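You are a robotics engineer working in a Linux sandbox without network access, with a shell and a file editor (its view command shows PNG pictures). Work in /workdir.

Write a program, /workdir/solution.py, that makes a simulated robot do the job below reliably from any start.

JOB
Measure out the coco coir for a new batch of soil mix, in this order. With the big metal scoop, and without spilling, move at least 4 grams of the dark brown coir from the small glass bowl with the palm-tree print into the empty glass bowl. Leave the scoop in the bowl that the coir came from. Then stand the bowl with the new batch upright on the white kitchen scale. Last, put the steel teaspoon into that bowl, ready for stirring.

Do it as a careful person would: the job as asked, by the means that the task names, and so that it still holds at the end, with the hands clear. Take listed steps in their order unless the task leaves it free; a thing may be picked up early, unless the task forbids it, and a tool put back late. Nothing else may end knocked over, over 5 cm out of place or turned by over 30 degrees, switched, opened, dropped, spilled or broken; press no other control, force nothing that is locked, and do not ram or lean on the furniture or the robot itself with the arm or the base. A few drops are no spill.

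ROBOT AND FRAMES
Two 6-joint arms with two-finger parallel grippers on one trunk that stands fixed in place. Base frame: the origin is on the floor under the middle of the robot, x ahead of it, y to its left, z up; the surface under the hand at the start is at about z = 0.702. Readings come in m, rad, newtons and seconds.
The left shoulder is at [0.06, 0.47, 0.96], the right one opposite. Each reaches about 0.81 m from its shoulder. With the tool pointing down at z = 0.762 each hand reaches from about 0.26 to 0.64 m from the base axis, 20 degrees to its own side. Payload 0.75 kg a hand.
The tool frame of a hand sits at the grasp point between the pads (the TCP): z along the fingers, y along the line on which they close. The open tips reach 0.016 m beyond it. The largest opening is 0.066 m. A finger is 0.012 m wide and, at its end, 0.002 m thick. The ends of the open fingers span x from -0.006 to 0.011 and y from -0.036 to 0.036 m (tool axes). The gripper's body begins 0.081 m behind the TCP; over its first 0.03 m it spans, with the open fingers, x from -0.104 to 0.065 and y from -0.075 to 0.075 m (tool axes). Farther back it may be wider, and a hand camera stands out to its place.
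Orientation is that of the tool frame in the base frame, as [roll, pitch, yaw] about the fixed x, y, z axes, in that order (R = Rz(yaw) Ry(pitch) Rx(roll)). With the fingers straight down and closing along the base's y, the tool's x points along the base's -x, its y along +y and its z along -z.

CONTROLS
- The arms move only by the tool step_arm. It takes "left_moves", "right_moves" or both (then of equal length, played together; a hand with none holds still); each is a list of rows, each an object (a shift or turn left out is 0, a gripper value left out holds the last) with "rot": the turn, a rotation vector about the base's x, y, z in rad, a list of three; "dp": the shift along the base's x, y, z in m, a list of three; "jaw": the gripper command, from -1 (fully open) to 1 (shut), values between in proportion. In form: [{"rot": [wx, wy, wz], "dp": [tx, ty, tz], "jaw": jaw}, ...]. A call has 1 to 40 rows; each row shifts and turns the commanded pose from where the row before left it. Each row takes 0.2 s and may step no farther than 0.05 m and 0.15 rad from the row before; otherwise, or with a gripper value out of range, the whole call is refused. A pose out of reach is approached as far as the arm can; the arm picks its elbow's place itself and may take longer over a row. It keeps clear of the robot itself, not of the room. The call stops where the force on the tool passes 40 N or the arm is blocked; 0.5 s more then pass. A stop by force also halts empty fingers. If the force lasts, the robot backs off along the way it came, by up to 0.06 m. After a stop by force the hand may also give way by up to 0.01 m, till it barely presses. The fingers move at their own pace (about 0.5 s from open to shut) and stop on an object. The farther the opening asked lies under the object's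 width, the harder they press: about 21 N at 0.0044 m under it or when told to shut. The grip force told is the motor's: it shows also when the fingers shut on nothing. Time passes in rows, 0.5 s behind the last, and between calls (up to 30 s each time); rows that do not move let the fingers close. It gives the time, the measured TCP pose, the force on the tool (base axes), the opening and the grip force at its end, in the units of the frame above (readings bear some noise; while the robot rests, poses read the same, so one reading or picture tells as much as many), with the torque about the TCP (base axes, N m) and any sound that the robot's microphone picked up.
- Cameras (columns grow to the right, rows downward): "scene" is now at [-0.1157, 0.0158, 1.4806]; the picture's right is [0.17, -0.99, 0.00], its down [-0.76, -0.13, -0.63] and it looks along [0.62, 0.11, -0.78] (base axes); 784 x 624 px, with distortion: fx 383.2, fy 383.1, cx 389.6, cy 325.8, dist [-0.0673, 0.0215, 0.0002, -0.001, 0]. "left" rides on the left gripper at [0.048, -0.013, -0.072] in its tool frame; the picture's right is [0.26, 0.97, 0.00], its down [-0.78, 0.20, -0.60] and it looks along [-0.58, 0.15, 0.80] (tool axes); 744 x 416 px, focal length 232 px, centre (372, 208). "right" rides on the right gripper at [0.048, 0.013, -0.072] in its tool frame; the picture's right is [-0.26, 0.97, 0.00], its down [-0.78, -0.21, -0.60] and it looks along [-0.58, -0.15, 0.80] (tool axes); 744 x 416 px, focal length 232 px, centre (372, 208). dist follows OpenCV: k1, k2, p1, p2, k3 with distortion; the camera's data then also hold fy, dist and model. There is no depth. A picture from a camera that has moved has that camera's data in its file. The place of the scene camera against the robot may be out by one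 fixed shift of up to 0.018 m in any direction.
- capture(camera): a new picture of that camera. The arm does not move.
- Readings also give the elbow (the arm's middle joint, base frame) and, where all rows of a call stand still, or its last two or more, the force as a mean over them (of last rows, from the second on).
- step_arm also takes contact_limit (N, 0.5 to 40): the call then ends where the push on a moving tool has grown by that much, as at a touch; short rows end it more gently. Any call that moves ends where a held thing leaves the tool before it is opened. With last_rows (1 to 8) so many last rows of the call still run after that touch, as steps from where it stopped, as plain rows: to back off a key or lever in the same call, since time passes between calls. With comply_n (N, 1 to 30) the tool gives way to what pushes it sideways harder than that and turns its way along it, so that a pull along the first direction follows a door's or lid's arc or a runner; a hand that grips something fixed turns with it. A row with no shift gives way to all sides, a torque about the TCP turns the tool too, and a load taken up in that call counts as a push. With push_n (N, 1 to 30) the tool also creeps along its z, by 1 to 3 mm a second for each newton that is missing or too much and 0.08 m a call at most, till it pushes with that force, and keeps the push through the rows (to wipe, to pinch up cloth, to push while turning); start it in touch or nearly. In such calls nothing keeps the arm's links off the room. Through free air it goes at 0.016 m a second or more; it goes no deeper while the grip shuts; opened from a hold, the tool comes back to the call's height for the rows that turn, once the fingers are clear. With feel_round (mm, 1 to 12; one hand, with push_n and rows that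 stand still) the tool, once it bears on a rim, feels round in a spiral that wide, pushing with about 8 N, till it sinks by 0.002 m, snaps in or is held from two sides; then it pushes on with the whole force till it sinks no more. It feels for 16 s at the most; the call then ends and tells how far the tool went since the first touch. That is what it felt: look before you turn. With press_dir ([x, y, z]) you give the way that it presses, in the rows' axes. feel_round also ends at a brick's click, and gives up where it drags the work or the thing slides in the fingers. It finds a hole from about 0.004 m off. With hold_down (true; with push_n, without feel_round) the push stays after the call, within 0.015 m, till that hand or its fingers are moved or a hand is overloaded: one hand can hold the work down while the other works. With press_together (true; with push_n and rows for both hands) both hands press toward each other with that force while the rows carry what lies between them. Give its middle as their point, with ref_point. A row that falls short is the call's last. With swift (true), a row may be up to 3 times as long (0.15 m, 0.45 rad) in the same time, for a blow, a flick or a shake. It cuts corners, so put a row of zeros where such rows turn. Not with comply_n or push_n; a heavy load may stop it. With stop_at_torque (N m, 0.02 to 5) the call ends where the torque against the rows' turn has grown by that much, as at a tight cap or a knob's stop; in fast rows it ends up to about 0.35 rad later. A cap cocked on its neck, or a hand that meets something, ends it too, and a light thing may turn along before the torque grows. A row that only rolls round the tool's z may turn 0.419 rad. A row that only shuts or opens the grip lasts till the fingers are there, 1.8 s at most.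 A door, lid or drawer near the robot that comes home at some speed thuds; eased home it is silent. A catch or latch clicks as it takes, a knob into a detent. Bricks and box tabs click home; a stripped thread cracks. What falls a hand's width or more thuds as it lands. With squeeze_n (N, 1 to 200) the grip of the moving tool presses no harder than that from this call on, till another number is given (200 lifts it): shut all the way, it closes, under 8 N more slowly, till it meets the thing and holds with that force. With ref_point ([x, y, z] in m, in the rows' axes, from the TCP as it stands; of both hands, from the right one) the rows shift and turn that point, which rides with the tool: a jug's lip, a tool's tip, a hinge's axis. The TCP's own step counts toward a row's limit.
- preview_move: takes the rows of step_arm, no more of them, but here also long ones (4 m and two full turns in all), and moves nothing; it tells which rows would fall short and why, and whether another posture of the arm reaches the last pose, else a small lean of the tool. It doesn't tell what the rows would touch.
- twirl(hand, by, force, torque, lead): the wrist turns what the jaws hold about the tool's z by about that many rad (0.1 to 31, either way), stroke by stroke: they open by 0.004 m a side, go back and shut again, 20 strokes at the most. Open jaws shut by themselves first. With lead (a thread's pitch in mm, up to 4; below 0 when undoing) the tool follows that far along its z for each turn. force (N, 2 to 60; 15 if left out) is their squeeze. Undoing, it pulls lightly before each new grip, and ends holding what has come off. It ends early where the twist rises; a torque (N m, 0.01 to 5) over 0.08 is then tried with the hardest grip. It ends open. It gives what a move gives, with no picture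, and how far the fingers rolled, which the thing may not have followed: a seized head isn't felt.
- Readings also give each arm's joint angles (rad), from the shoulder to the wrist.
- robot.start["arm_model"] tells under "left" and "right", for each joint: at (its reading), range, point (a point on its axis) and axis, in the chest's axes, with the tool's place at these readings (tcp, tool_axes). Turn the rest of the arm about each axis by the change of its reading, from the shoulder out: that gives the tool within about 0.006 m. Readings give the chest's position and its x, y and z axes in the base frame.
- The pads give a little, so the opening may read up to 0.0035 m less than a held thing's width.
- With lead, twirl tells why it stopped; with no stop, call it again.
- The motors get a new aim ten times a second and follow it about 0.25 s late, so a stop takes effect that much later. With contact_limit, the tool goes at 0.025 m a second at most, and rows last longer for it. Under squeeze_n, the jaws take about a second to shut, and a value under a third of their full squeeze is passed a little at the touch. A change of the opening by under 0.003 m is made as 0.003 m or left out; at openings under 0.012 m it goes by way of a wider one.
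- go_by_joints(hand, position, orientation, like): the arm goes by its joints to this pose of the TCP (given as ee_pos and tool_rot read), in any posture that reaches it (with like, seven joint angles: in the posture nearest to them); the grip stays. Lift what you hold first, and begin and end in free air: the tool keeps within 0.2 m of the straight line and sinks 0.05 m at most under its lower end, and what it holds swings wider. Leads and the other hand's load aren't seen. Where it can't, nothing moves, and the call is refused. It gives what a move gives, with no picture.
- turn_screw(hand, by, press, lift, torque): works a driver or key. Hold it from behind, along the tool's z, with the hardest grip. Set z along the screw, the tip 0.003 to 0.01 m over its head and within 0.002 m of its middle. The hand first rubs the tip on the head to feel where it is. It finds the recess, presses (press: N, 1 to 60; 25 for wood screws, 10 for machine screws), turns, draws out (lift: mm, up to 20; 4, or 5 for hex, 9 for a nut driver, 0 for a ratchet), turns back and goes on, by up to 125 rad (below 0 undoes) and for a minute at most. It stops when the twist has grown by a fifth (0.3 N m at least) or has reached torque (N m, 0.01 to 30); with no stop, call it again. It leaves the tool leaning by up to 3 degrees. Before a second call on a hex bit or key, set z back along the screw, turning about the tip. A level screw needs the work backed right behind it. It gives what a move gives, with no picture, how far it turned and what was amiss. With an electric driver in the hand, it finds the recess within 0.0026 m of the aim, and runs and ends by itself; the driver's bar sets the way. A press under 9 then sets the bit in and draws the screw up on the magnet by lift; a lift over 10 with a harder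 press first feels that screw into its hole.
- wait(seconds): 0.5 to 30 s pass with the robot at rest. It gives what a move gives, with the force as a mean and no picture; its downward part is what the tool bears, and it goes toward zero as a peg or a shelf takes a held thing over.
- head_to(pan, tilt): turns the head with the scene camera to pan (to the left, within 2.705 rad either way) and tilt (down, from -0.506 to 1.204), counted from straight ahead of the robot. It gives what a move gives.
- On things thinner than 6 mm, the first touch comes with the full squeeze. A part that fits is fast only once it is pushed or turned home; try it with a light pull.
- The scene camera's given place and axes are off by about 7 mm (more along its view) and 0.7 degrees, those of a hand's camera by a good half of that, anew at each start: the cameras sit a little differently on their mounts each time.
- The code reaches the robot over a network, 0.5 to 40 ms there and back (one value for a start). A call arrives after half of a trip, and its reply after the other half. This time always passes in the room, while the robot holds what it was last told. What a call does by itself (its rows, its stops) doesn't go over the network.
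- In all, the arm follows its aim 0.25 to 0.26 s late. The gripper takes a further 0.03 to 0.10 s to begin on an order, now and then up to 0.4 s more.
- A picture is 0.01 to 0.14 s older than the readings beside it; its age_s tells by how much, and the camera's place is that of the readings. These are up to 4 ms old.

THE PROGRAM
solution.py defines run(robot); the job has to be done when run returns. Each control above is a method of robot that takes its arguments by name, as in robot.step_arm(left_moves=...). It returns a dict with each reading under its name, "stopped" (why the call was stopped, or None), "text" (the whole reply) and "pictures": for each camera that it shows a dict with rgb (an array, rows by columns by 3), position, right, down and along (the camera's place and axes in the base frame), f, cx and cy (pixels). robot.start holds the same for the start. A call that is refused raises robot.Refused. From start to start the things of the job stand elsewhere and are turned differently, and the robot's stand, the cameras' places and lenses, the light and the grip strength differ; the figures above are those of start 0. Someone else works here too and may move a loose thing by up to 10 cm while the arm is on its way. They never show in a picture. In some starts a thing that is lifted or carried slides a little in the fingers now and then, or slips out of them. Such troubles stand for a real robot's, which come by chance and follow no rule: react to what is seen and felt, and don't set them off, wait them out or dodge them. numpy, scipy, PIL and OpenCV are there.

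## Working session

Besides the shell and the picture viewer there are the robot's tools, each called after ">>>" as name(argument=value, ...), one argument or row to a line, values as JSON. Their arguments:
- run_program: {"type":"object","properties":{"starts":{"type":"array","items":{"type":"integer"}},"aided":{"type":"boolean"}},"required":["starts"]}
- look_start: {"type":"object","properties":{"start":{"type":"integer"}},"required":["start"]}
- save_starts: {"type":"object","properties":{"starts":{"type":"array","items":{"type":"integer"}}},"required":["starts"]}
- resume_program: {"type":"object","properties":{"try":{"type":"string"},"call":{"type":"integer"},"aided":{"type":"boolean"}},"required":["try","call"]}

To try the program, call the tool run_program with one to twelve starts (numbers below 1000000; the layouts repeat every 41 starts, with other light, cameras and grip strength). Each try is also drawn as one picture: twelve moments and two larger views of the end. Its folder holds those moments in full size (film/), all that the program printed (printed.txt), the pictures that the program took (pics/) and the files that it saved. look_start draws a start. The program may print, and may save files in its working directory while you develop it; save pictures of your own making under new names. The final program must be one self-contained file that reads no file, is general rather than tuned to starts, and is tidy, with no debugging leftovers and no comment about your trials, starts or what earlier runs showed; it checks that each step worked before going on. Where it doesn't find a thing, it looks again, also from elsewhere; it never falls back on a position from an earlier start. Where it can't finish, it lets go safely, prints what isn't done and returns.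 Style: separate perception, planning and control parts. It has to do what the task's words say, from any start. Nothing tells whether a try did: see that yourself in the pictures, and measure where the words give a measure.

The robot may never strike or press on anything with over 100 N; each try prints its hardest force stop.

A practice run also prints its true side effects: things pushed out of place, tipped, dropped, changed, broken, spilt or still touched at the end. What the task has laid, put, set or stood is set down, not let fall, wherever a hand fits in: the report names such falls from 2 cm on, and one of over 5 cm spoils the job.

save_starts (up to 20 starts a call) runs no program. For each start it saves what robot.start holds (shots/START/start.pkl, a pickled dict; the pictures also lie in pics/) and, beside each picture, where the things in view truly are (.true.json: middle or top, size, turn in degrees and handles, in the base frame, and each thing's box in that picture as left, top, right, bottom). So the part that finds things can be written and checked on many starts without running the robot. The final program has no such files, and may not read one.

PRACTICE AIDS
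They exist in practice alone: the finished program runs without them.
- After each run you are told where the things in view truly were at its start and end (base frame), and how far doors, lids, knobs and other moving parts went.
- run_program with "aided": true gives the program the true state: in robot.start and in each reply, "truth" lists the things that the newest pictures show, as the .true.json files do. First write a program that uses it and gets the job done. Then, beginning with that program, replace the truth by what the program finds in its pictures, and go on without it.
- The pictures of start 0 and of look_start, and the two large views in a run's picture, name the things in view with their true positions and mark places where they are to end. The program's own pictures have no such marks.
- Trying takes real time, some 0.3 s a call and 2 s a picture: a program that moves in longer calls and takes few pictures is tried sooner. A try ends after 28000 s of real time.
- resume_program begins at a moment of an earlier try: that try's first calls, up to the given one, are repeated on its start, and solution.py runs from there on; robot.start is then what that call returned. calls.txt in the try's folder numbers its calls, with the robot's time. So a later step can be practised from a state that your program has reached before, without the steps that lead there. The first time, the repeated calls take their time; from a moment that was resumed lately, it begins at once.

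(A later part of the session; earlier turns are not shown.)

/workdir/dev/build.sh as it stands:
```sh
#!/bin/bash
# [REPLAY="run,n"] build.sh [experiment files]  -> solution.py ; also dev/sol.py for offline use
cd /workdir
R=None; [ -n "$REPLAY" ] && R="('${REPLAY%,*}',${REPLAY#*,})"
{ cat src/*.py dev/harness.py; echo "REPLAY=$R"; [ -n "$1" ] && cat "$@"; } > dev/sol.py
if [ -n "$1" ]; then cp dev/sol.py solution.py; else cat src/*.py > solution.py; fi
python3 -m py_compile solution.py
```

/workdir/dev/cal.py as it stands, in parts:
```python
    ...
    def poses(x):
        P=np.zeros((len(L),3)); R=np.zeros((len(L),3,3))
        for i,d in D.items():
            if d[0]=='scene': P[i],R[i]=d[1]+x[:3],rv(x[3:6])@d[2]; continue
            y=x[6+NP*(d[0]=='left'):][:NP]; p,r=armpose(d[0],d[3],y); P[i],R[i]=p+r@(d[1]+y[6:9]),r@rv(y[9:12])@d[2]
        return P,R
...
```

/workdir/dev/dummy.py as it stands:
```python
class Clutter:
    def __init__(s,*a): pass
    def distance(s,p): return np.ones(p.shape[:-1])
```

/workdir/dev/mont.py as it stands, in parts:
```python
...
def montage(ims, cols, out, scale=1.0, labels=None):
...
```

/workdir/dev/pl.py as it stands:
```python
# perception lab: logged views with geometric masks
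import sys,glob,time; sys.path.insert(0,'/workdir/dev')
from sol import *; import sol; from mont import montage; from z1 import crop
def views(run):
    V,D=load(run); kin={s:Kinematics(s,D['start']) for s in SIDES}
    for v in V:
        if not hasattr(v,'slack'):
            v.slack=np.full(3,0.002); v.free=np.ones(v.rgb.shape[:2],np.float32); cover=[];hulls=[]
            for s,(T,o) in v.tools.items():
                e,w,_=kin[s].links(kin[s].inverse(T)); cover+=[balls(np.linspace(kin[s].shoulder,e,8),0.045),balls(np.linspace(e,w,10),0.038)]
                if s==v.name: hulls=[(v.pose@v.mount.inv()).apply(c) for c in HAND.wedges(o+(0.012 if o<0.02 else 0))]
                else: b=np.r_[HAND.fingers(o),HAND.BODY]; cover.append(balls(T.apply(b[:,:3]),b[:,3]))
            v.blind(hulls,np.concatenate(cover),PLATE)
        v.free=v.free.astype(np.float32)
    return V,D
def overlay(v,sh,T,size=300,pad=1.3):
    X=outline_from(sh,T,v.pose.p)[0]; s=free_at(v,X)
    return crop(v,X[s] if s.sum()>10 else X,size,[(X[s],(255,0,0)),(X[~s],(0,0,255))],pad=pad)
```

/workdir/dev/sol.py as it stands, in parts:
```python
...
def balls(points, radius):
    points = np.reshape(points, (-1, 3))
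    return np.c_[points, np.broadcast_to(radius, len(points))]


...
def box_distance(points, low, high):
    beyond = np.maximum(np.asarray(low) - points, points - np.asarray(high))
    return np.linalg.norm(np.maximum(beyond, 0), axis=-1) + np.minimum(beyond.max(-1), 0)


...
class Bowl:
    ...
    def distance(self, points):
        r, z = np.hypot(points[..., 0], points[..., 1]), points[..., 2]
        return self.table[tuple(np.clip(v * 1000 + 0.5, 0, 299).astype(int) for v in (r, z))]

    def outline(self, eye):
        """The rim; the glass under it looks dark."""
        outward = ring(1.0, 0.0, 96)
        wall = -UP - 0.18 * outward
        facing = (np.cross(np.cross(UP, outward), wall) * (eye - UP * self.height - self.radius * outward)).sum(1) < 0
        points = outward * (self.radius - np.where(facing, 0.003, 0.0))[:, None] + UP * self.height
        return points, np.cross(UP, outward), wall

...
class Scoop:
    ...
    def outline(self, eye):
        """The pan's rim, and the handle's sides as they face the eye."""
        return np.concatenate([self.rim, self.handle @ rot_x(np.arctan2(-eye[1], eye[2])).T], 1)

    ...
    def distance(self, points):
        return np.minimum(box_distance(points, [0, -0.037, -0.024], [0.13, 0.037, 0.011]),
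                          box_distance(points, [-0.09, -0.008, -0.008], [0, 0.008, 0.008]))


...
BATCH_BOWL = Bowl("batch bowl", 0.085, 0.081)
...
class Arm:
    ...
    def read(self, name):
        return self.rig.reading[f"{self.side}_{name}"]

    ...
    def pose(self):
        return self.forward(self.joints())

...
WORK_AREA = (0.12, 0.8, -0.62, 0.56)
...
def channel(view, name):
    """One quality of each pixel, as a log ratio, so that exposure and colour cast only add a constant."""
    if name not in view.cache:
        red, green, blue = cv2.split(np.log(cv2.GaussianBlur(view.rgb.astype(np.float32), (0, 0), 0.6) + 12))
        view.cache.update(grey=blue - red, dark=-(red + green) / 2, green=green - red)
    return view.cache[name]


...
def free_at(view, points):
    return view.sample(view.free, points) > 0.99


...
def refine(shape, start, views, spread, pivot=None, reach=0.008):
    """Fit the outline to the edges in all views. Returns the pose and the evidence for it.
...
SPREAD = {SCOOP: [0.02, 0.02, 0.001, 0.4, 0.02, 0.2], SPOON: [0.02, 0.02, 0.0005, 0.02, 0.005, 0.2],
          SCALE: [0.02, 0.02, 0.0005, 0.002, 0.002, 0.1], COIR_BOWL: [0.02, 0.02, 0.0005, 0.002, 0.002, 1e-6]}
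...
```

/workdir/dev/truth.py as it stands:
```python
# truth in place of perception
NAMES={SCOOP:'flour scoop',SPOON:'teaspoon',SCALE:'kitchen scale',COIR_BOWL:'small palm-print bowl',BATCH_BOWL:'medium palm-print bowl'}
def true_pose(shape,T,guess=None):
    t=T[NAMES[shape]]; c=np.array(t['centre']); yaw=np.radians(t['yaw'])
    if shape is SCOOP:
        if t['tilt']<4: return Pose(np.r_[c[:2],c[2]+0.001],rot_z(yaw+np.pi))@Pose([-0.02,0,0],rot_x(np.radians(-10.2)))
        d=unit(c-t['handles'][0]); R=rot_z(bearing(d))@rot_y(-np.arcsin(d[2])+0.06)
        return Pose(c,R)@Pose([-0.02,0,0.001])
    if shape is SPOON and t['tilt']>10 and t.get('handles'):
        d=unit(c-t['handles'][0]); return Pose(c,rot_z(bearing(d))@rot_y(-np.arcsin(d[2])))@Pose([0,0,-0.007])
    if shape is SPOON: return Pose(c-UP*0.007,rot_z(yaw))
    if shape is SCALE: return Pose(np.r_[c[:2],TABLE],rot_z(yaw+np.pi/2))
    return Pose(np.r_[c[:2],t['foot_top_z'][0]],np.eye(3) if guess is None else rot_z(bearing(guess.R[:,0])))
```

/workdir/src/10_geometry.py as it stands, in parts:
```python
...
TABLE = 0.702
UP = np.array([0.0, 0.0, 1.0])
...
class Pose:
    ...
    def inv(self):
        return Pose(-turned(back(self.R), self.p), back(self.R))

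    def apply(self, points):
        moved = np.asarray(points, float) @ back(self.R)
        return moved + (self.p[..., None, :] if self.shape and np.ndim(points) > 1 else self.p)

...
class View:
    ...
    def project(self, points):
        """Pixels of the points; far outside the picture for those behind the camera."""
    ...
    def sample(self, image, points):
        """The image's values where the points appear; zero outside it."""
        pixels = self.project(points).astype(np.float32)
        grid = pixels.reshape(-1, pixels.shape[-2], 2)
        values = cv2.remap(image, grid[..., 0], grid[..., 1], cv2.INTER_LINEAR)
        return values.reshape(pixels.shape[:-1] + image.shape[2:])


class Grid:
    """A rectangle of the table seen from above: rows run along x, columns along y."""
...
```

```bash
cd /workdir; cat dev/harness.py; cat dev/disp.py; cat dev/p1.py; cat dev/dry.py; cat dev/mont.py; ls runs; df -h /workdir | tail -1
```

```text
# ---------------- dev harness ----------------
import pickle as _pk, time as _time, os as _os, sys as _sys, traceback as _tb
np.set_printoptions(suppress=True,precision=3,linewidth=200)
_F=open('out.txt','w') if __name__!='sol' else _sys.stdout
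def P(*a): print(*a,file=_F,flush=True)
class EndOfLog(BaseException): pass
def _pack(r):
    r=dict(r)
    if r.get('pictures'): r['pictures']={k:dict(p,rgb=cv2.imencode('.png',p['rgb'],[16,1])[1]) for k,p in r['pictures'].items()}
    return r
def _unpack(r):
    r=dict(r)
    if r.get('pictures'): r['pictures']={k:dict(p,rgb=cv2.imdecode(p['rgb'],1)) for k,p in r['pictures'].items()}
    return r
def _flat(x):
    if isinstance(x,dict): return [v for k in sorted(x) for v in _flat(x[k])]
    if isinstance(x,(list,tuple,np.ndarray)): return [v for e in x for v in _flat(e)]
    return [float(x)] if isinstance(x,(int,float)) else [hash(x)%7]
class Spy:
    """Logs calls; with replay=(run,n) answers the first n calls from that run's log."""
    def __init__(s,robot,replay=None):
        s._r=robot; s.calls=[]; s.truth={}; s.n=0; s.queue=[]; s.warned=False
        s.Refused=robot.Refused if robot else type('Refused',(Exception,),{})
        if replay:
            D=_pk.load(open(f'/workdir/runs/{replay[0]}/log.pkl','rb')); s.start=_unpack(D['start']); s.queue=D['calls'][:replay[1]]
        else: s.start=robot.start
        s._take(s.start)
    def _take(s,r):
        for t in r.get('truth') or []: s.truth[t['name']]=t
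    def __getattr__(s,name):
        def g(**kw):
            if s.queue:
                n0,kw0,p=s.queue.pop(0)
                if n0!=name: raise EndOfLog(f'diverged at {s.n+1}: {n0} vs {name}')
                a,b=_flat(kw0),_flat(kw)
                if not s.warned and (len(a)!=len(b) or np.abs(np.array(a)-b).max()>2e-4): P('replay: other arguments at call',s.n+1); s.warned=True
                r=_unpack(p)
            elif s._r is None: raise EndOfLog('end of log')
            else:
                r=getattr(s._r,name)(**kw); p=_pack(r)
            s._take(r); s.n+=1; s.calls.append((name,kw,p))
            if r.get('stopped'): P('STOPPED',s.n,r['stopped'])
            return r
        return g
VIEWS=[]
_look=Rig.look
def _spy_look(self,name,*a,**k):
    v=_look(self,name,*a,**k); v.n=self.robot.n; v.truth=dict(self.robot.truth); v.tools={s:(a.pose(),a.opening()) for s,a in self.arms.items()}; VIEWS.append(v); return v
Rig.look=_spy_look
def dump(robot):
    def pack(v):
        d={k:x for k,x in v.__dict__.items() if k not in('cache','pose','mount','tools','rgb')}
        d['pose']=(v.pose.p,v.pose.R); d['mount']=(v.mount.p,v.mount.R); d['tools']={s:(t.p,t.R,o) for s,(t,o) in v.tools.items()}
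        d['free']=np.packbits(v.free); return d
    _pk.dump(dict(views=[pack(v) for v in VIEWS],calls=robot.calls,start=_pack(robot.start)),open('log.pkl','wb'))
def load(run):
    D=_pk.load(open(f'/workdir/runs/{run}/log.pkl','rb')); out=[]
    for d in D['views']:
        v=View.__new__(View); v.__dict__.update(d); v.pose=Pose(*d['pose']); v.mount=Pose(*d['mount']); v.cache={}
        v.rgb=cv2.imdecode(d['rgb'] if 'rgb' in d else D['calls'][d['n']-1][2]['pictures'][d['name']]['rgb'],1)
        v.free=np.unpackbits(d['free'])[:v.rgb[...,0].size].reshape(v.rgb.shape[:2])>0
        v.tools={s:(Pose(t[0],t[1]),t[2]) for s,t in d['tools'].items()}; out.append(v)
    return out,D
import sys; sys.path.insert(0,'/workdir/dev')
from sol import *; from mont import montage
ims=[];lab=[]
for run in sys.argv[1:]:
    V,D=load(run); best=None
    for k,v in enumerate(V):
        b=v.truth.get('medium palm-print bowl')
        if v.name=='scene' or not b or 'kitchen scale' not in v.truth or b['tilt']>1 or not 0.755<b['centre'][2]<0.7615: continue
        S=true_pose(SCALE,v.truth); B=true_pose(BATCH_BOWL,v.truth)
        if 'teaspoon' in v.truth and v.truth['teaspoon']['centre'][2]>0.72: continue
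        u=v.project(S.apply([[-0.088,0.01,0.018]]))[0]
        if 60<u[0]<680 and 20<u[1]<130: best=v,S,B
    if best is None: continue
    v,S,B=best; a,b=np.meshgrid(np.arange(0.1,-0.12,-0.0007),np.arange(0.09,-0.09,-0.0007),indexing='ij')
    ims.append(v.sample(v.rgb,S.apply(np.stack([a,b,0*a+0.018],-1)))[...,::-1].copy()); lab.append(run)
montage(ims,6,'view/m1.png',1,lab)
from pl import *
FLAT={SCOOP:[.02,.02,.0015,.4,.03,.2],SPOON:[.02,.02,.001,.02,.01,.2],SCALE:[.02,.02,.001,.005,.005,.1],COIR_BOWL:[.02,.02,.001,.005,.005,1e-5],BATCH_BOWL:[.02,.02,.001,.005,.005,1e-5]}
for run in sys.argv[1:]:
    V,D=views(run); V=V[:17]; print(run)
    for sh in (SCALE,BATCH_BOWL,COIR_BOWL,SCOOP,SPOON):
        t0=time.time(); C=candidates(sh,V,np.array(WORK_AREA),ON_TABLE[sh],5); t1=time.time()
        T=true_pose(sh,V[-1].truth); msg=''
        for c in C:
            p,e=refine(sh,c,V,FLAT[sh]); d=(p.apply(sh.MIDDLE)-T.apply(sh.MIDDLE))*1000
            msg+=(f" [{d[0]:.0f} {d[1]:.0f} {d[2]:.0f} y{np.degrees(wrap(bearing(p.R[:,0])-bearing(T.R[:,0]))):.0f}]" if np.abs(d).max()<25 else ' -')+f" {e.mean():.2f}/{len(e)}"
        print(f"  {sh.name[:6]:6s} {t1-t0:.1f}s {time.time()-t1:.1f}s",msg)
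# dry run with a perfect fake arm, to catch crashes before using the simulator
from lay import *
import sol
for i in map(int,sys.argv[1:]):
    rig,w,T=layout(i)
    class R(FakeRobot):
        Refused=Exception
        def __init__(s,i):
            super().__init__(i); s.start['truth']=list(T.values()); s.r=dict(s.start)
        def step_arm(s,**k):
            for side in SIDES:
                for row in k.get(side+'_moves',[]):
                    s.r[side+'_ee_pos']=np.array(s.r[side+'_ee_pos'])+row.get('dp',0); s.r['clock']+=0.2
                    s.r[side+'_tool_rot']=(Rotation.from_rotvec(row.get('rot',[0,0,0]))*Rotation.from_euler('xyz',s.r[side+'_tool_rot'])).as_euler('xyz')
                    if 'jaw' in row: s.r[side+'_opening']=max(0.01,(1-row['jaw'])*0.033)
            s.r['stopped']=None; return dict(s.r,pictures={})
        def wait(s,**k): return s.step_arm()
        head_to=wait
        def capture(s,camera): return s.start
    sol.calibrate=lambda *a:None; sol.locate=lambda shape,guess,*a:guess; sol.dump=lambda r:None; sol.finger_mask=lambda v:v[0].free
    sol.Worker.grips=lambda s:True; sol.run(R(i)); print('ok')
import sys, cv2, numpy as np
def montage(ims, cols, out, scale=1.0, labels=None):
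    ims=[cv2.resize(i,None,fx=scale,fy=scale,interpolation=cv2.INTER_AREA if scale<1 else cv2.INTER_CUBIC) if scale!=1 else i.copy() for i in ims]
    h=max(i.shape[0] for i in ims); w=max(i.shape[1] for i in ims)
    rows=(len(ims)+cols-1)//cols
    M=np.zeros((rows*h,cols*w,3),np.uint8)
    for k,i in enumerate(ims):
        if i.ndim==2: i=cv2.cvtColor(i,cv2.COLOR_GRAY2BGR)
        if labels is not None: cv2.putText(i,str(labels[k]),(3,14),0,0.5,(0,255,255),1)
        M[(k//cols)*h:(k//cols)*h+i.shape[0],(k%cols)*w:(k%cols)*w+i.shape[1]]=i
    cv2.imwrite(out,M)
if __name__=='__main__':
    out,cols,scale=sys.argv[1],int(sys.argv[2]),float(sys.argv[3])
    montage([cv2.imread(f) for f in sys.argv[4:]],cols,out,scale,[f.split('/')[-1] for f in sys.argv[4:]])
004_start0
005_start0
005_start3
005_start7
006_start0
007_start3
008_start0
009_start3
010_start8
011_start8
012_start8
013_start0
013_start8
014_start0
015_start1
015_start14
015_start16
015_start22
015_start28
015_start34
015_start40
015_start7
016_start22
017_start1
017_start22
017_start29
017_start34
017_start40
017_start7
/dev/vda        252G  3.3G   78G   5% /
```

View /workdir/start0/pics/000_scene.png

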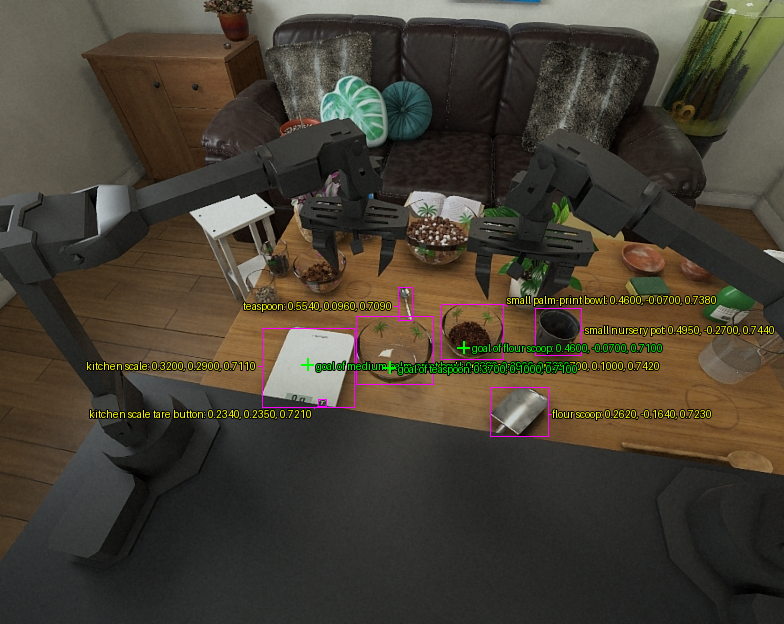

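```bash
cd /workdir; export OMP_NUM_THREADS=1 OPENBLAS_NUM_THREADS=1; dev/build.sh dev/truth.py dev/dummy.py; cat > dev/c1.py <<'E'
from pl import *
def clutter(views,poses):
    grid=Grid(*WORK_AREA,0.01); heights=np.arange(0.015,0.26,0.01)
    points=np.stack([grid.points(TABLE+h) for h in heights],2)
    seen=np.zeros(points.shape[:-1]); bare=seen.copy()
    for v in views:
        r,g,b=cv2.split(np.log(cv2.GaussianBlur(v.rgb.astype(np.float32),(0,0),1.2)+2))
        wood=((r-g>0.1)&(r-g<0.65)&(g-b>0.18)&(r>np.log(40))).astype(np.uint8)
        for sh,T in poses.items():
            cv2.fillConvexPoly(wood,cv2.convexHull(v.project(T.apply(sh.hull)).astype(np.int32)),1) if (v.project(T.apply(sh.hull))>-5e3).all() else None
        s=free_at(v,points); seen+=s; bare+=s*(v.sample(wood.astype(np.float32),points)>0.5)
    solid=(seen>=3)&(bare<0.2*seen)
    return grid,heights,solid,seen,bare
ims=[]
for run in sys.argv[1:]:
    V,D=views(run); V=V[:17]; poses={sh:true_pose(sh,V[16].truth) for sh in NAMES}
    t0=time.time(); grid,H,solid,seen,bare=clutter(V,poses); print(time.time()-t0)
    top=(solid*H).max(2); low=np.where(solid,H,1).min(2)
    g=Grid(*WORK_AREA,0.0025); plan=V[16].sample(V[16].rgb,g.points(TABLE))[...,::-1]
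    o=cv2.resize(cv2.applyColorMap((top*1000).astype(np.uint8),cv2.COLORMAP_JET)*(top>0)[...,None].astype(np.uint8),plan.shape[1::-1],interpolation=0)
    o2=cv2.resize(cv2.applyColorMap((np.minimum(low,0.25)*1000).astype(np.uint8),cv2.COLORMAP_JET)*(top>0)[...,None].astype(np.uint8),plan.shape[1::-1],interpolation=0)
    ims+=[i[::-1,::-1].copy() for i in (plan,o,o2)]
montage(ims,3,'/workdir/view/m1.png',1)
E
python3 dev/c1.py 017_start34 017_start40 017_start29 017_start7
```

```text
0.28731846809387207
0.28142309188842773
0.2985358238220215
0.30049943923950195
```

View /workdir/view/m1.png

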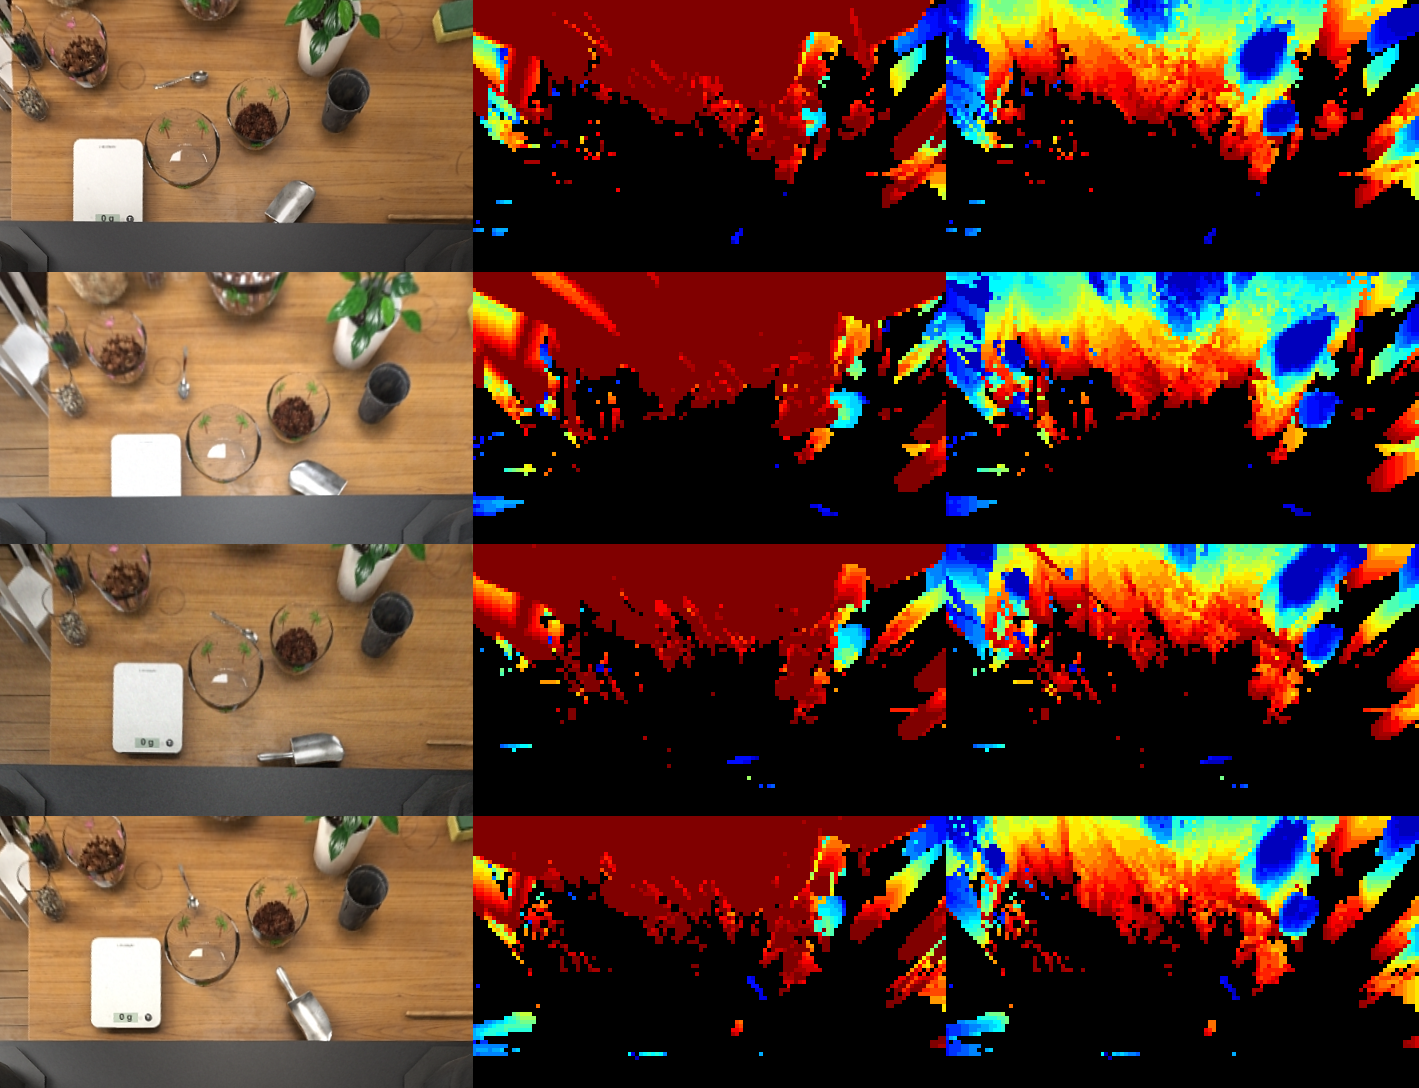

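```bash
cd /workdir; export OMP_NUM_THREADS=1 OPENBLAS_NUM_THREADS=1; cat > dev/c1.py <<'E'
from pl import *
def bare_table(v):
    r,g,b=cv2.split(np.log(cv2.GaussianBlur(v.rgb.astype(np.float32),(0,0),1.0)+2))
    rough=cv2.GaussianBlur(np.abs(r-cv2.medianBlur(r,5))+np.abs(r-cv2.GaussianBlur(r,(0,0),3)),(0,0),1.5)
    return ((r-g>0.1)&(r-g<0.65)&(g-b>0.18)&(r>np.log(40))&(rough<0.06)).astype(np.float32)
def clutter(views,poses):
    grid=Grid(*WORK_AREA,0.01); heights=np.arange(0.015,0.26,0.01)
    points=np.stack([grid.points(TABLE+h) for h in heights],2)
    seen=np.zeros(points.shape[:-1]); bare=seen.copy(); green=seen.copy(); allseen=seen.copy()
    for v in views:
        wood=bare_table(v)
        for sh,T in poses.items():
            u=v.project(T.apply(np.concatenate([sh.hull,sh.balls[:,:3]])))
            if (u>-5e3).all(): cv2.fillConvexPoly(wood,cv2.convexHull(u.astype(np.int32)),1); cv2.polylines(wood,[cv2.convexHull(u.astype(np.int32))],True,1,9)
        d=points-v.pose.p; land=v.pose.p+d*((TABLE-v.pose.p[2])/np.minimum(d[...,2:],-1e-3))
        f=free_at(v,points); s=f&(box_distance(land,[0.1,-0.8,0],[0.95,0.5,1])<0); seen+=s; bare+=s*(v.sample(wood,points)>0.5)
        allseen+=f; green+=f*(v.sample(channel(v,'green'),points)>0.2)
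    solid=(seen>=2)&(bare<0.25*seen)
    solid=np.logical_and.accumulate(solid,2)
    solid|=(green>=3)&(green>0.5*allseen)
    return grid,heights,solid,seen,bare
ims=[]
for run in sys.argv[1:]:
    V,D=views(run); V=V[:17]; poses={sh:true_pose(sh,V[16].truth) for sh in NAMES}
    t0=time.time(); grid,H,solid,seen,bare=clutter(V,poses); print(time.time()-t0)
    top=(solid*H).max(2); low=np.where(solid,H,1).min(2)
    g=Grid(*WORK_AREA,0.0025); plan=V[16].sample(V[16].rgb,g.points(TABLE))[...,::-1]
    o=cv2.resize(cv2.applyColorMap((top*1000).astype(np.uint8),cv2.COLORMAP_JET)*(top>0)[...,None].astype(np.uint8),plan.shape[1::-1],interpolation=0)
    o2=cv2.resize(np.dstack([V[5].rgb[...,2]*bare_table(V[5]),V[5].rgb[...,1],V[5].rgb[...,0]]).astype(np.uint8),plan.shape[1::-1])[::-1,::-1]
    o2=cv2.resize((V[13].rgb[...,::-1]*(1-bare_table(V[13]))[...,None]+bare_table(V[13])[...,None]*[255,0,0]).astype(np.uint8),plan.shape[1::-1])[::-1,::-1]
    ims+=[i[::-1,::-1].copy() for i in (plan,o,o2)]
montage(ims,3,'/workdir/view/m1.png',1)
E
python3 dev/c1.py 017_start34 017_start40 017_start29 017_start7
```

```text
Traceback (most recent call last):
  File "/workdir/dev/c1.py", line 25, in <module>
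    t0=time.time(); grid,H,solid,seen,bare=clutter(V,poses); print(time.time()-t0)
                                           ~~~~~~~^^^^^^^^^
  File "/workdir/dev/c1.py", line 13, in clutter
    u=v.project(T.apply(np.concatenate([sh.hull,sh.balls[:,:3]])))
                                                ^^^^^^^^
AttributeError: 'Scale' object has no attribute 'balls'
```

View /workdir/view/m1.png

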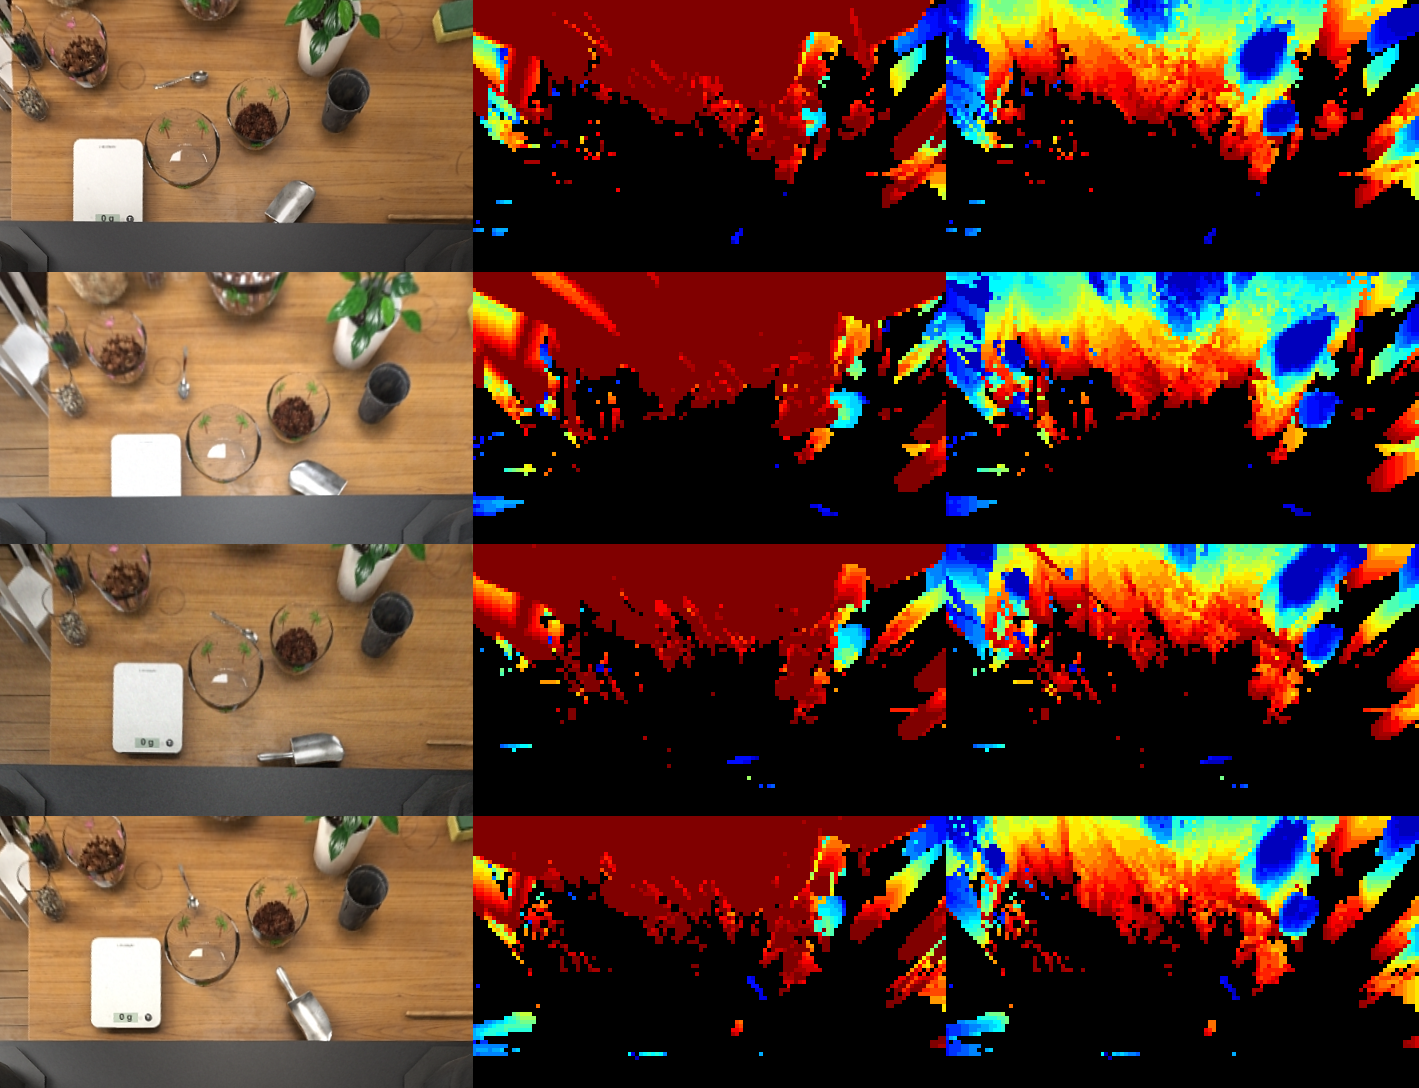

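```bash
cd /workdir; export OMP_NUM_THREADS=1 OPENBLAS_NUM_THREADS=1; sed -i 's/sh.balls\[:,:3\]/sh.outline(UP)[0]/' dev/c1.py; python3 dev/c1.py 017_start34 017_start40 017_start29 017_start7
```

```text
0.8827822208404541
0.9020187854766846
0.8262979984283447
0.8365850448608398
```

View /workdir/view/m1.png

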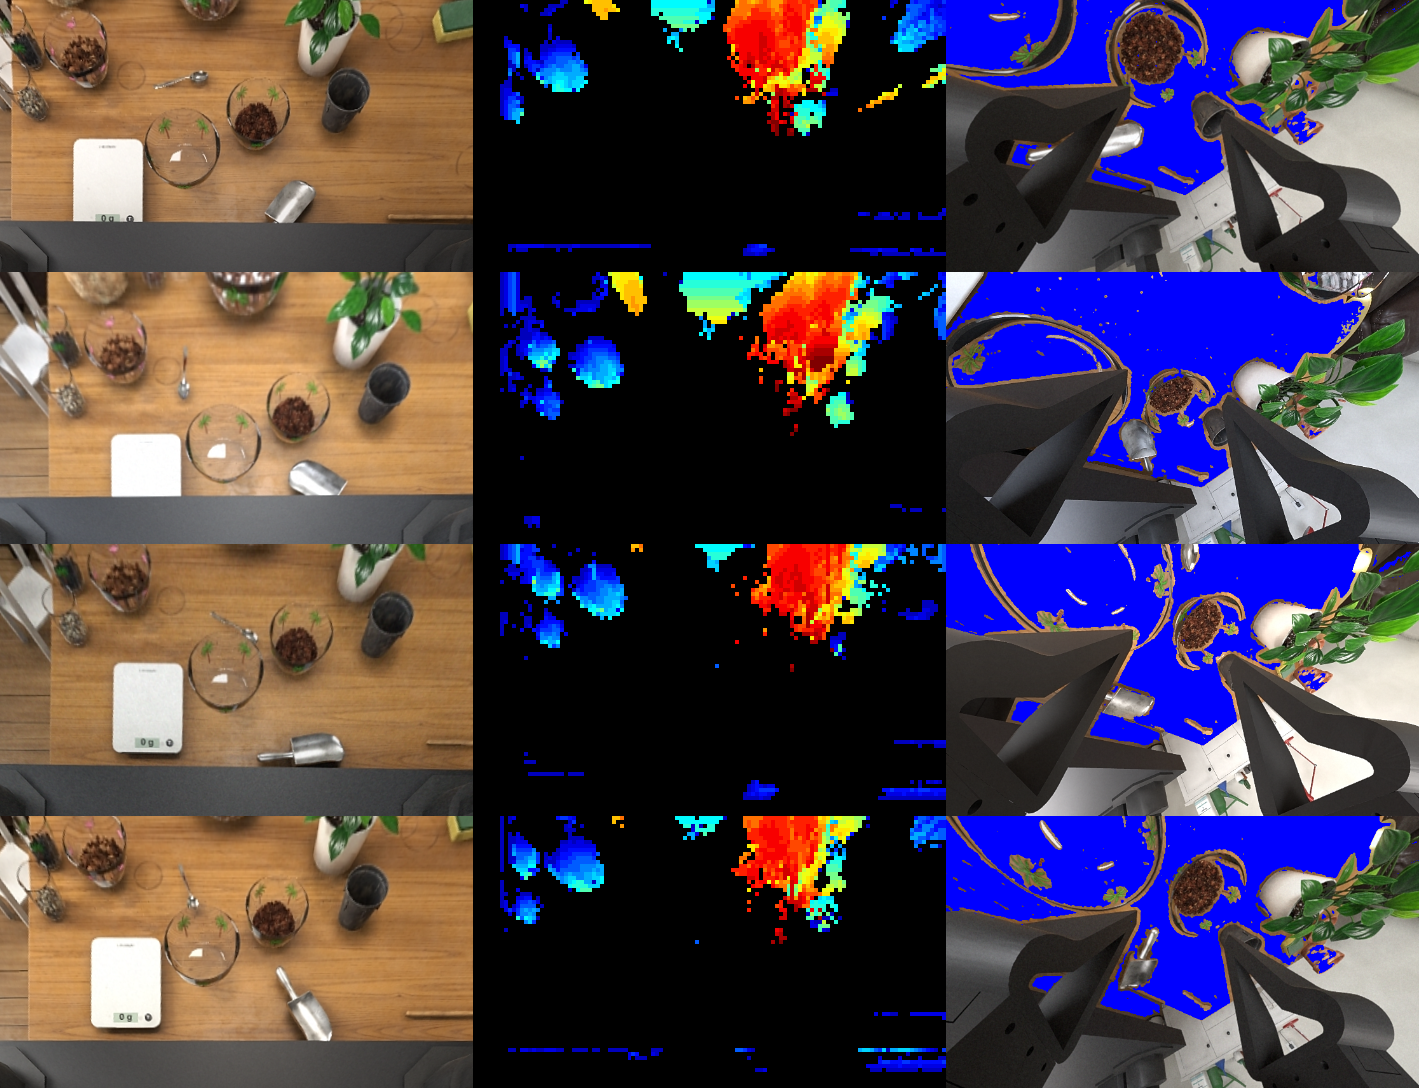

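```bash
cd /workdir; export OMP_NUM_THREADS=1 OPENBLAS_NUM_THREADS=1; cat > dev/c1.py <<'E'
from pl import *
def bare_table(v):
    r,g,b=cv2.split(np.log(cv2.GaussianBlur(v.rgb.astype(np.float32),(0,0),1.0)+2))
    rough=cv2.GaussianBlur(np.abs(r-cv2.GaussianBlur(r,(0,0),3)),(0,0),1.5)
    return ((r-g>0.1)&(r-g<0.65)&(g-b>0.18)&(r>np.log(40))&(rough<0.05)).astype(np.float32)
def clutter(views,poses):
    grid=Grid(0.2,0.8,-0.62,0.56,0.01); heights=np.arange(0.015,0.26,0.01)
    points=np.stack([grid.points(TABLE+h) for h in heights],2)
    taken,bare,green=np.zeros((3,)+points.shape[:-1])
    for v in views:
        known=np.zeros(v.free.shape,np.float32)
        for sh,T in poses.items():
            u=v.project(T.apply(np.concatenate([sh.hull,sh.outline(UP)[0]])))
            if (u>-5e3).all(): cv2.fillConvexPoly(known,cv2.convexHull(u.astype(np.int32)),1)
        known=cv2.dilate(known,np.ones((7,7)))
        d=points-v.pose.p; land=v.pose.p+d*((TABLE-v.pose.p[2])/np.minimum(d[...,2:],-1e-3))
        f=free_at(v,points); w=v.sample(bare_table(v),points)>0.5
        on=(box_distance(land,[0.1,-0.9,0],[0.95,0.5,1])<0)
        bare+=f&w&on; taken+=f&~w&(v.sample(known,points)<0.5)
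        green+=f*(v.sample(channel(v,'green'),points)>0.2)
    solid=(taken>=2)&(taken>=3*bare)
    for sh,T in poses.items(): solid&=sh.distance(T.inv().apply(points))>0.015
    solid=np.logical_and.accumulate(solid,2)
    solid|=(green>=4)&(green>0.6*taken)&(bare==0)
    solid=ndimage.binary_opening(solid,np.ones((2,2,1)))
    return grid,heights,solid
ims=[]
for run in sys.argv[1:]:
    V,D=views(run); V=V[:17]; poses={sh:true_pose(sh,V[16].truth) for sh in NAMES}
    t0=time.time(); grid,H,solid=clutter(V,poses); print(time.time()-t0)
    top=(solid*H).max(2); low=np.where(solid,H,1).min(2)
    g=Grid(0.2,0.8,-0.62,0.56,0.0033); plan=V[16].sample(V[16].rgb,g.points(TABLE))[...,::-1]
    o=cv2.resize(cv2.applyColorMap((top*1000).astype(np.uint8),cv2.COLORMAP_JET)*(top>0)[...,None].astype(np.uint8),plan.shape[1::-1],interpolation=0)
    ims+=[i[::-1,::-1].copy() for i in (plan,o)]
montage(ims,4,'/workdir/view/m1.png',1)
E
python3 dev/c1.py 017_start34 017_start40 017_start29 017_start7 017_start1 017_start22 015_start14 015_start16 015_start28 013_start8
```

```text
0.8509266376495361
0.8187687397003174
0.8362388610839844
0.8524258136749268
0.8401389122009277
0.869868278503418
0.8712441921234131
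0.8720285892486572
0.8756277561187744
0.875391960144043
```

View /workdir/view/m1.png

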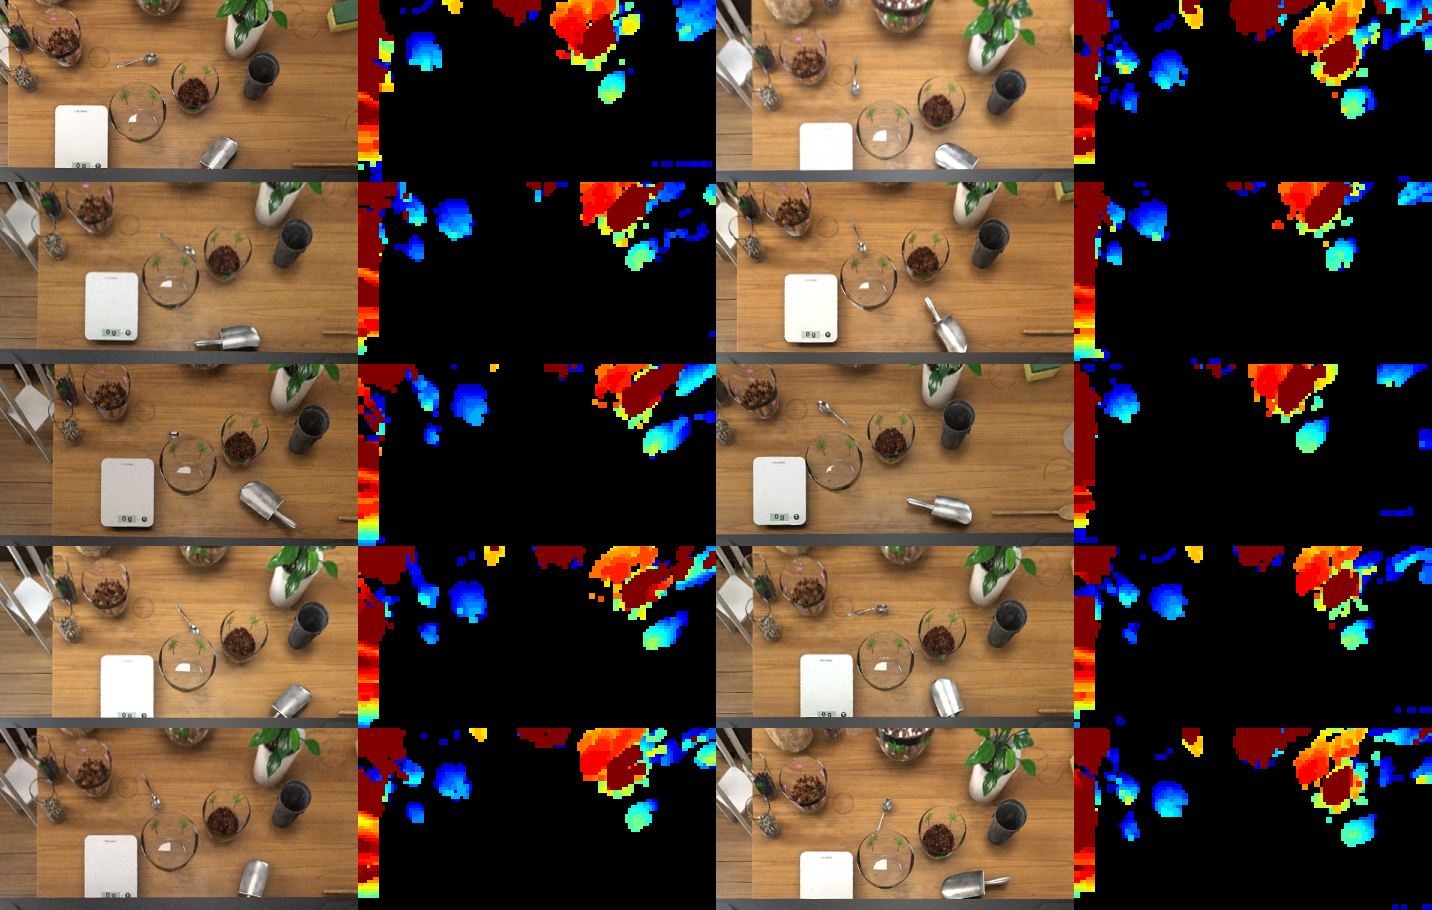

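```bash
cd /workdir; export OMP_NUM_THREADS=1 OPENBLAS_NUM_THREADS=1; cat > dev/g1.py <<'E'
from pl import *
ims=[];lab=[]
for run in sys.argv[1:]:
    V,D=views(run); lines=open(f'/workdir/runs/{run}/out.txt').read().split('\n')
    for l in lines:
        if 'grams_in_batch' in l:
            k=int(l.split()[1][1:]); v=V[k]; T=true_pose(BATCH_BOWL,v.truth); v.slack=np.array([.0003,.0003,.002])
            T,e=refine(BATCH_BOWL,T,V[k:k+2],SPREAD[BATCH_BOWL],reach=0.015)
            g=Grid(-0.06,0.06,-0.06,0.06,0.0005); X=T.apply(g.points(0.009))
            ims.append(v.sample(v.rgb,X)[...,::-1].copy()); lab.append(f'{run[4:]} {k} {v.name}')
montage(ims,6,'/workdir/view/m1.png',1,lab)
E
python3 dev/g1.py 017_start34 017_start40 017_start29 017_start7 017_start1 017_start22 015_start14 015_start16 015_start28 013_start8 015_start34 015_start7 015_start22
```

```text
(no output)
```

View /workdir/view/m1.png

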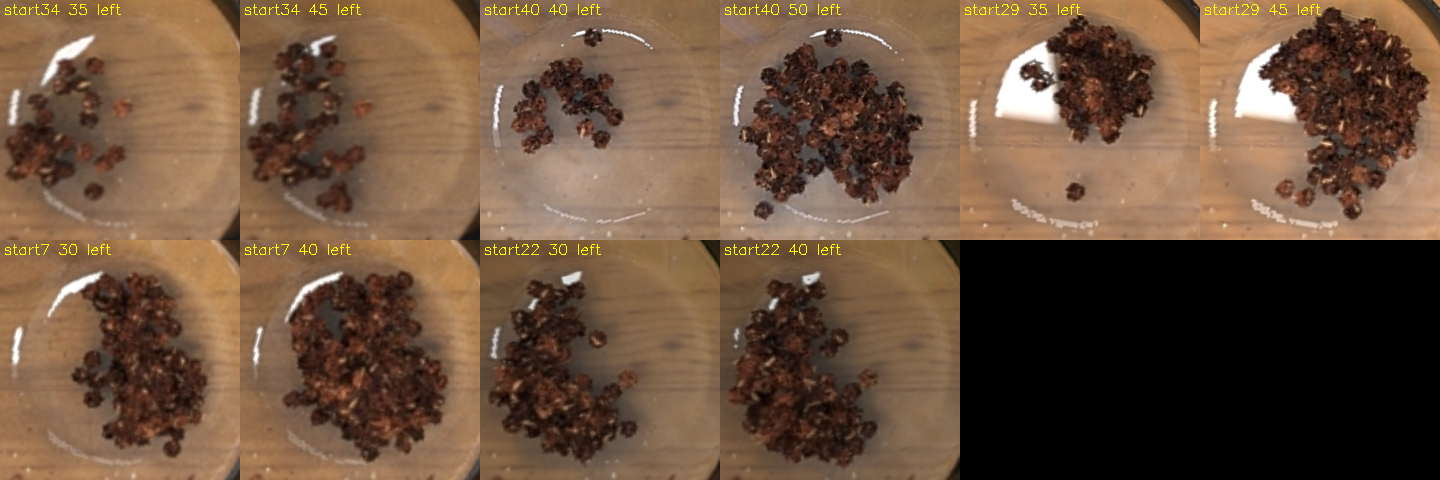

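```bash
cd /workdir; export OMP_NUM_THREADS=1 OPENBLAS_NUM_THREADS=1; cat > dev/g1.py <<'E'
from pl import *
ims=[];lab=[]
def area(T,v):
    g=Grid(-0.062,0.062,-0.062,0.062,0.0005); X=T.apply(g.points(0.009)); inside=np.hypot(g.x,g.y)<0.06
    G=np.log(v.sample(cv2.GaussianBlur(v.rgb[...,1].astype(np.float32),(0,0),0.8),X)+4); f=free_at(v,X)&inside
    m=f&(G<np.percentile(G[f],75)-0.5); m=ndimage.binary_opening(m,np.ones((5,5)))
    return m.sum()*0.0025,m,v.sample(v.rgb,X)[...,::-1].copy(),f.sum()/inside.sum()
for run in sys.argv[1:]:
    V,D=views(run); lines=open(f'/workdir/runs/{run}/out.txt').read().split('\n')
    ks=[int(l.split()[1][1:]) for l in lines if 'grams_in_batch' in l]
    for k in [11]+ks:
            v=V[k]; T=true_pose(BATCH_BOWL,v.truth); v.slack=np.array([.0003,.0003,.002])
            T,e=refine(BATCH_BOWL,T,V[k:k+2],SPREAD[BATCH_BOWL],reach=0.015)
            a,m,im,fr=area(T,v); im[m^ndimage.binary_erosion(m)]=(0,255,0)
            ims.append(im); lab.append(f'{run[4:]} {k} {a:.1f}cm2 {fr:.2f}')
montage(ims,6,'/workdir/view/m2.png',1,lab)
E
python3 dev/g1.py 017_start34 017_start40 017_start29 017_start7 017_start22; python3 dev/disp.py 017_start34 017_start40 017_start29 017_start7 017_start22 013_start8
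```

```text
(no output)
```

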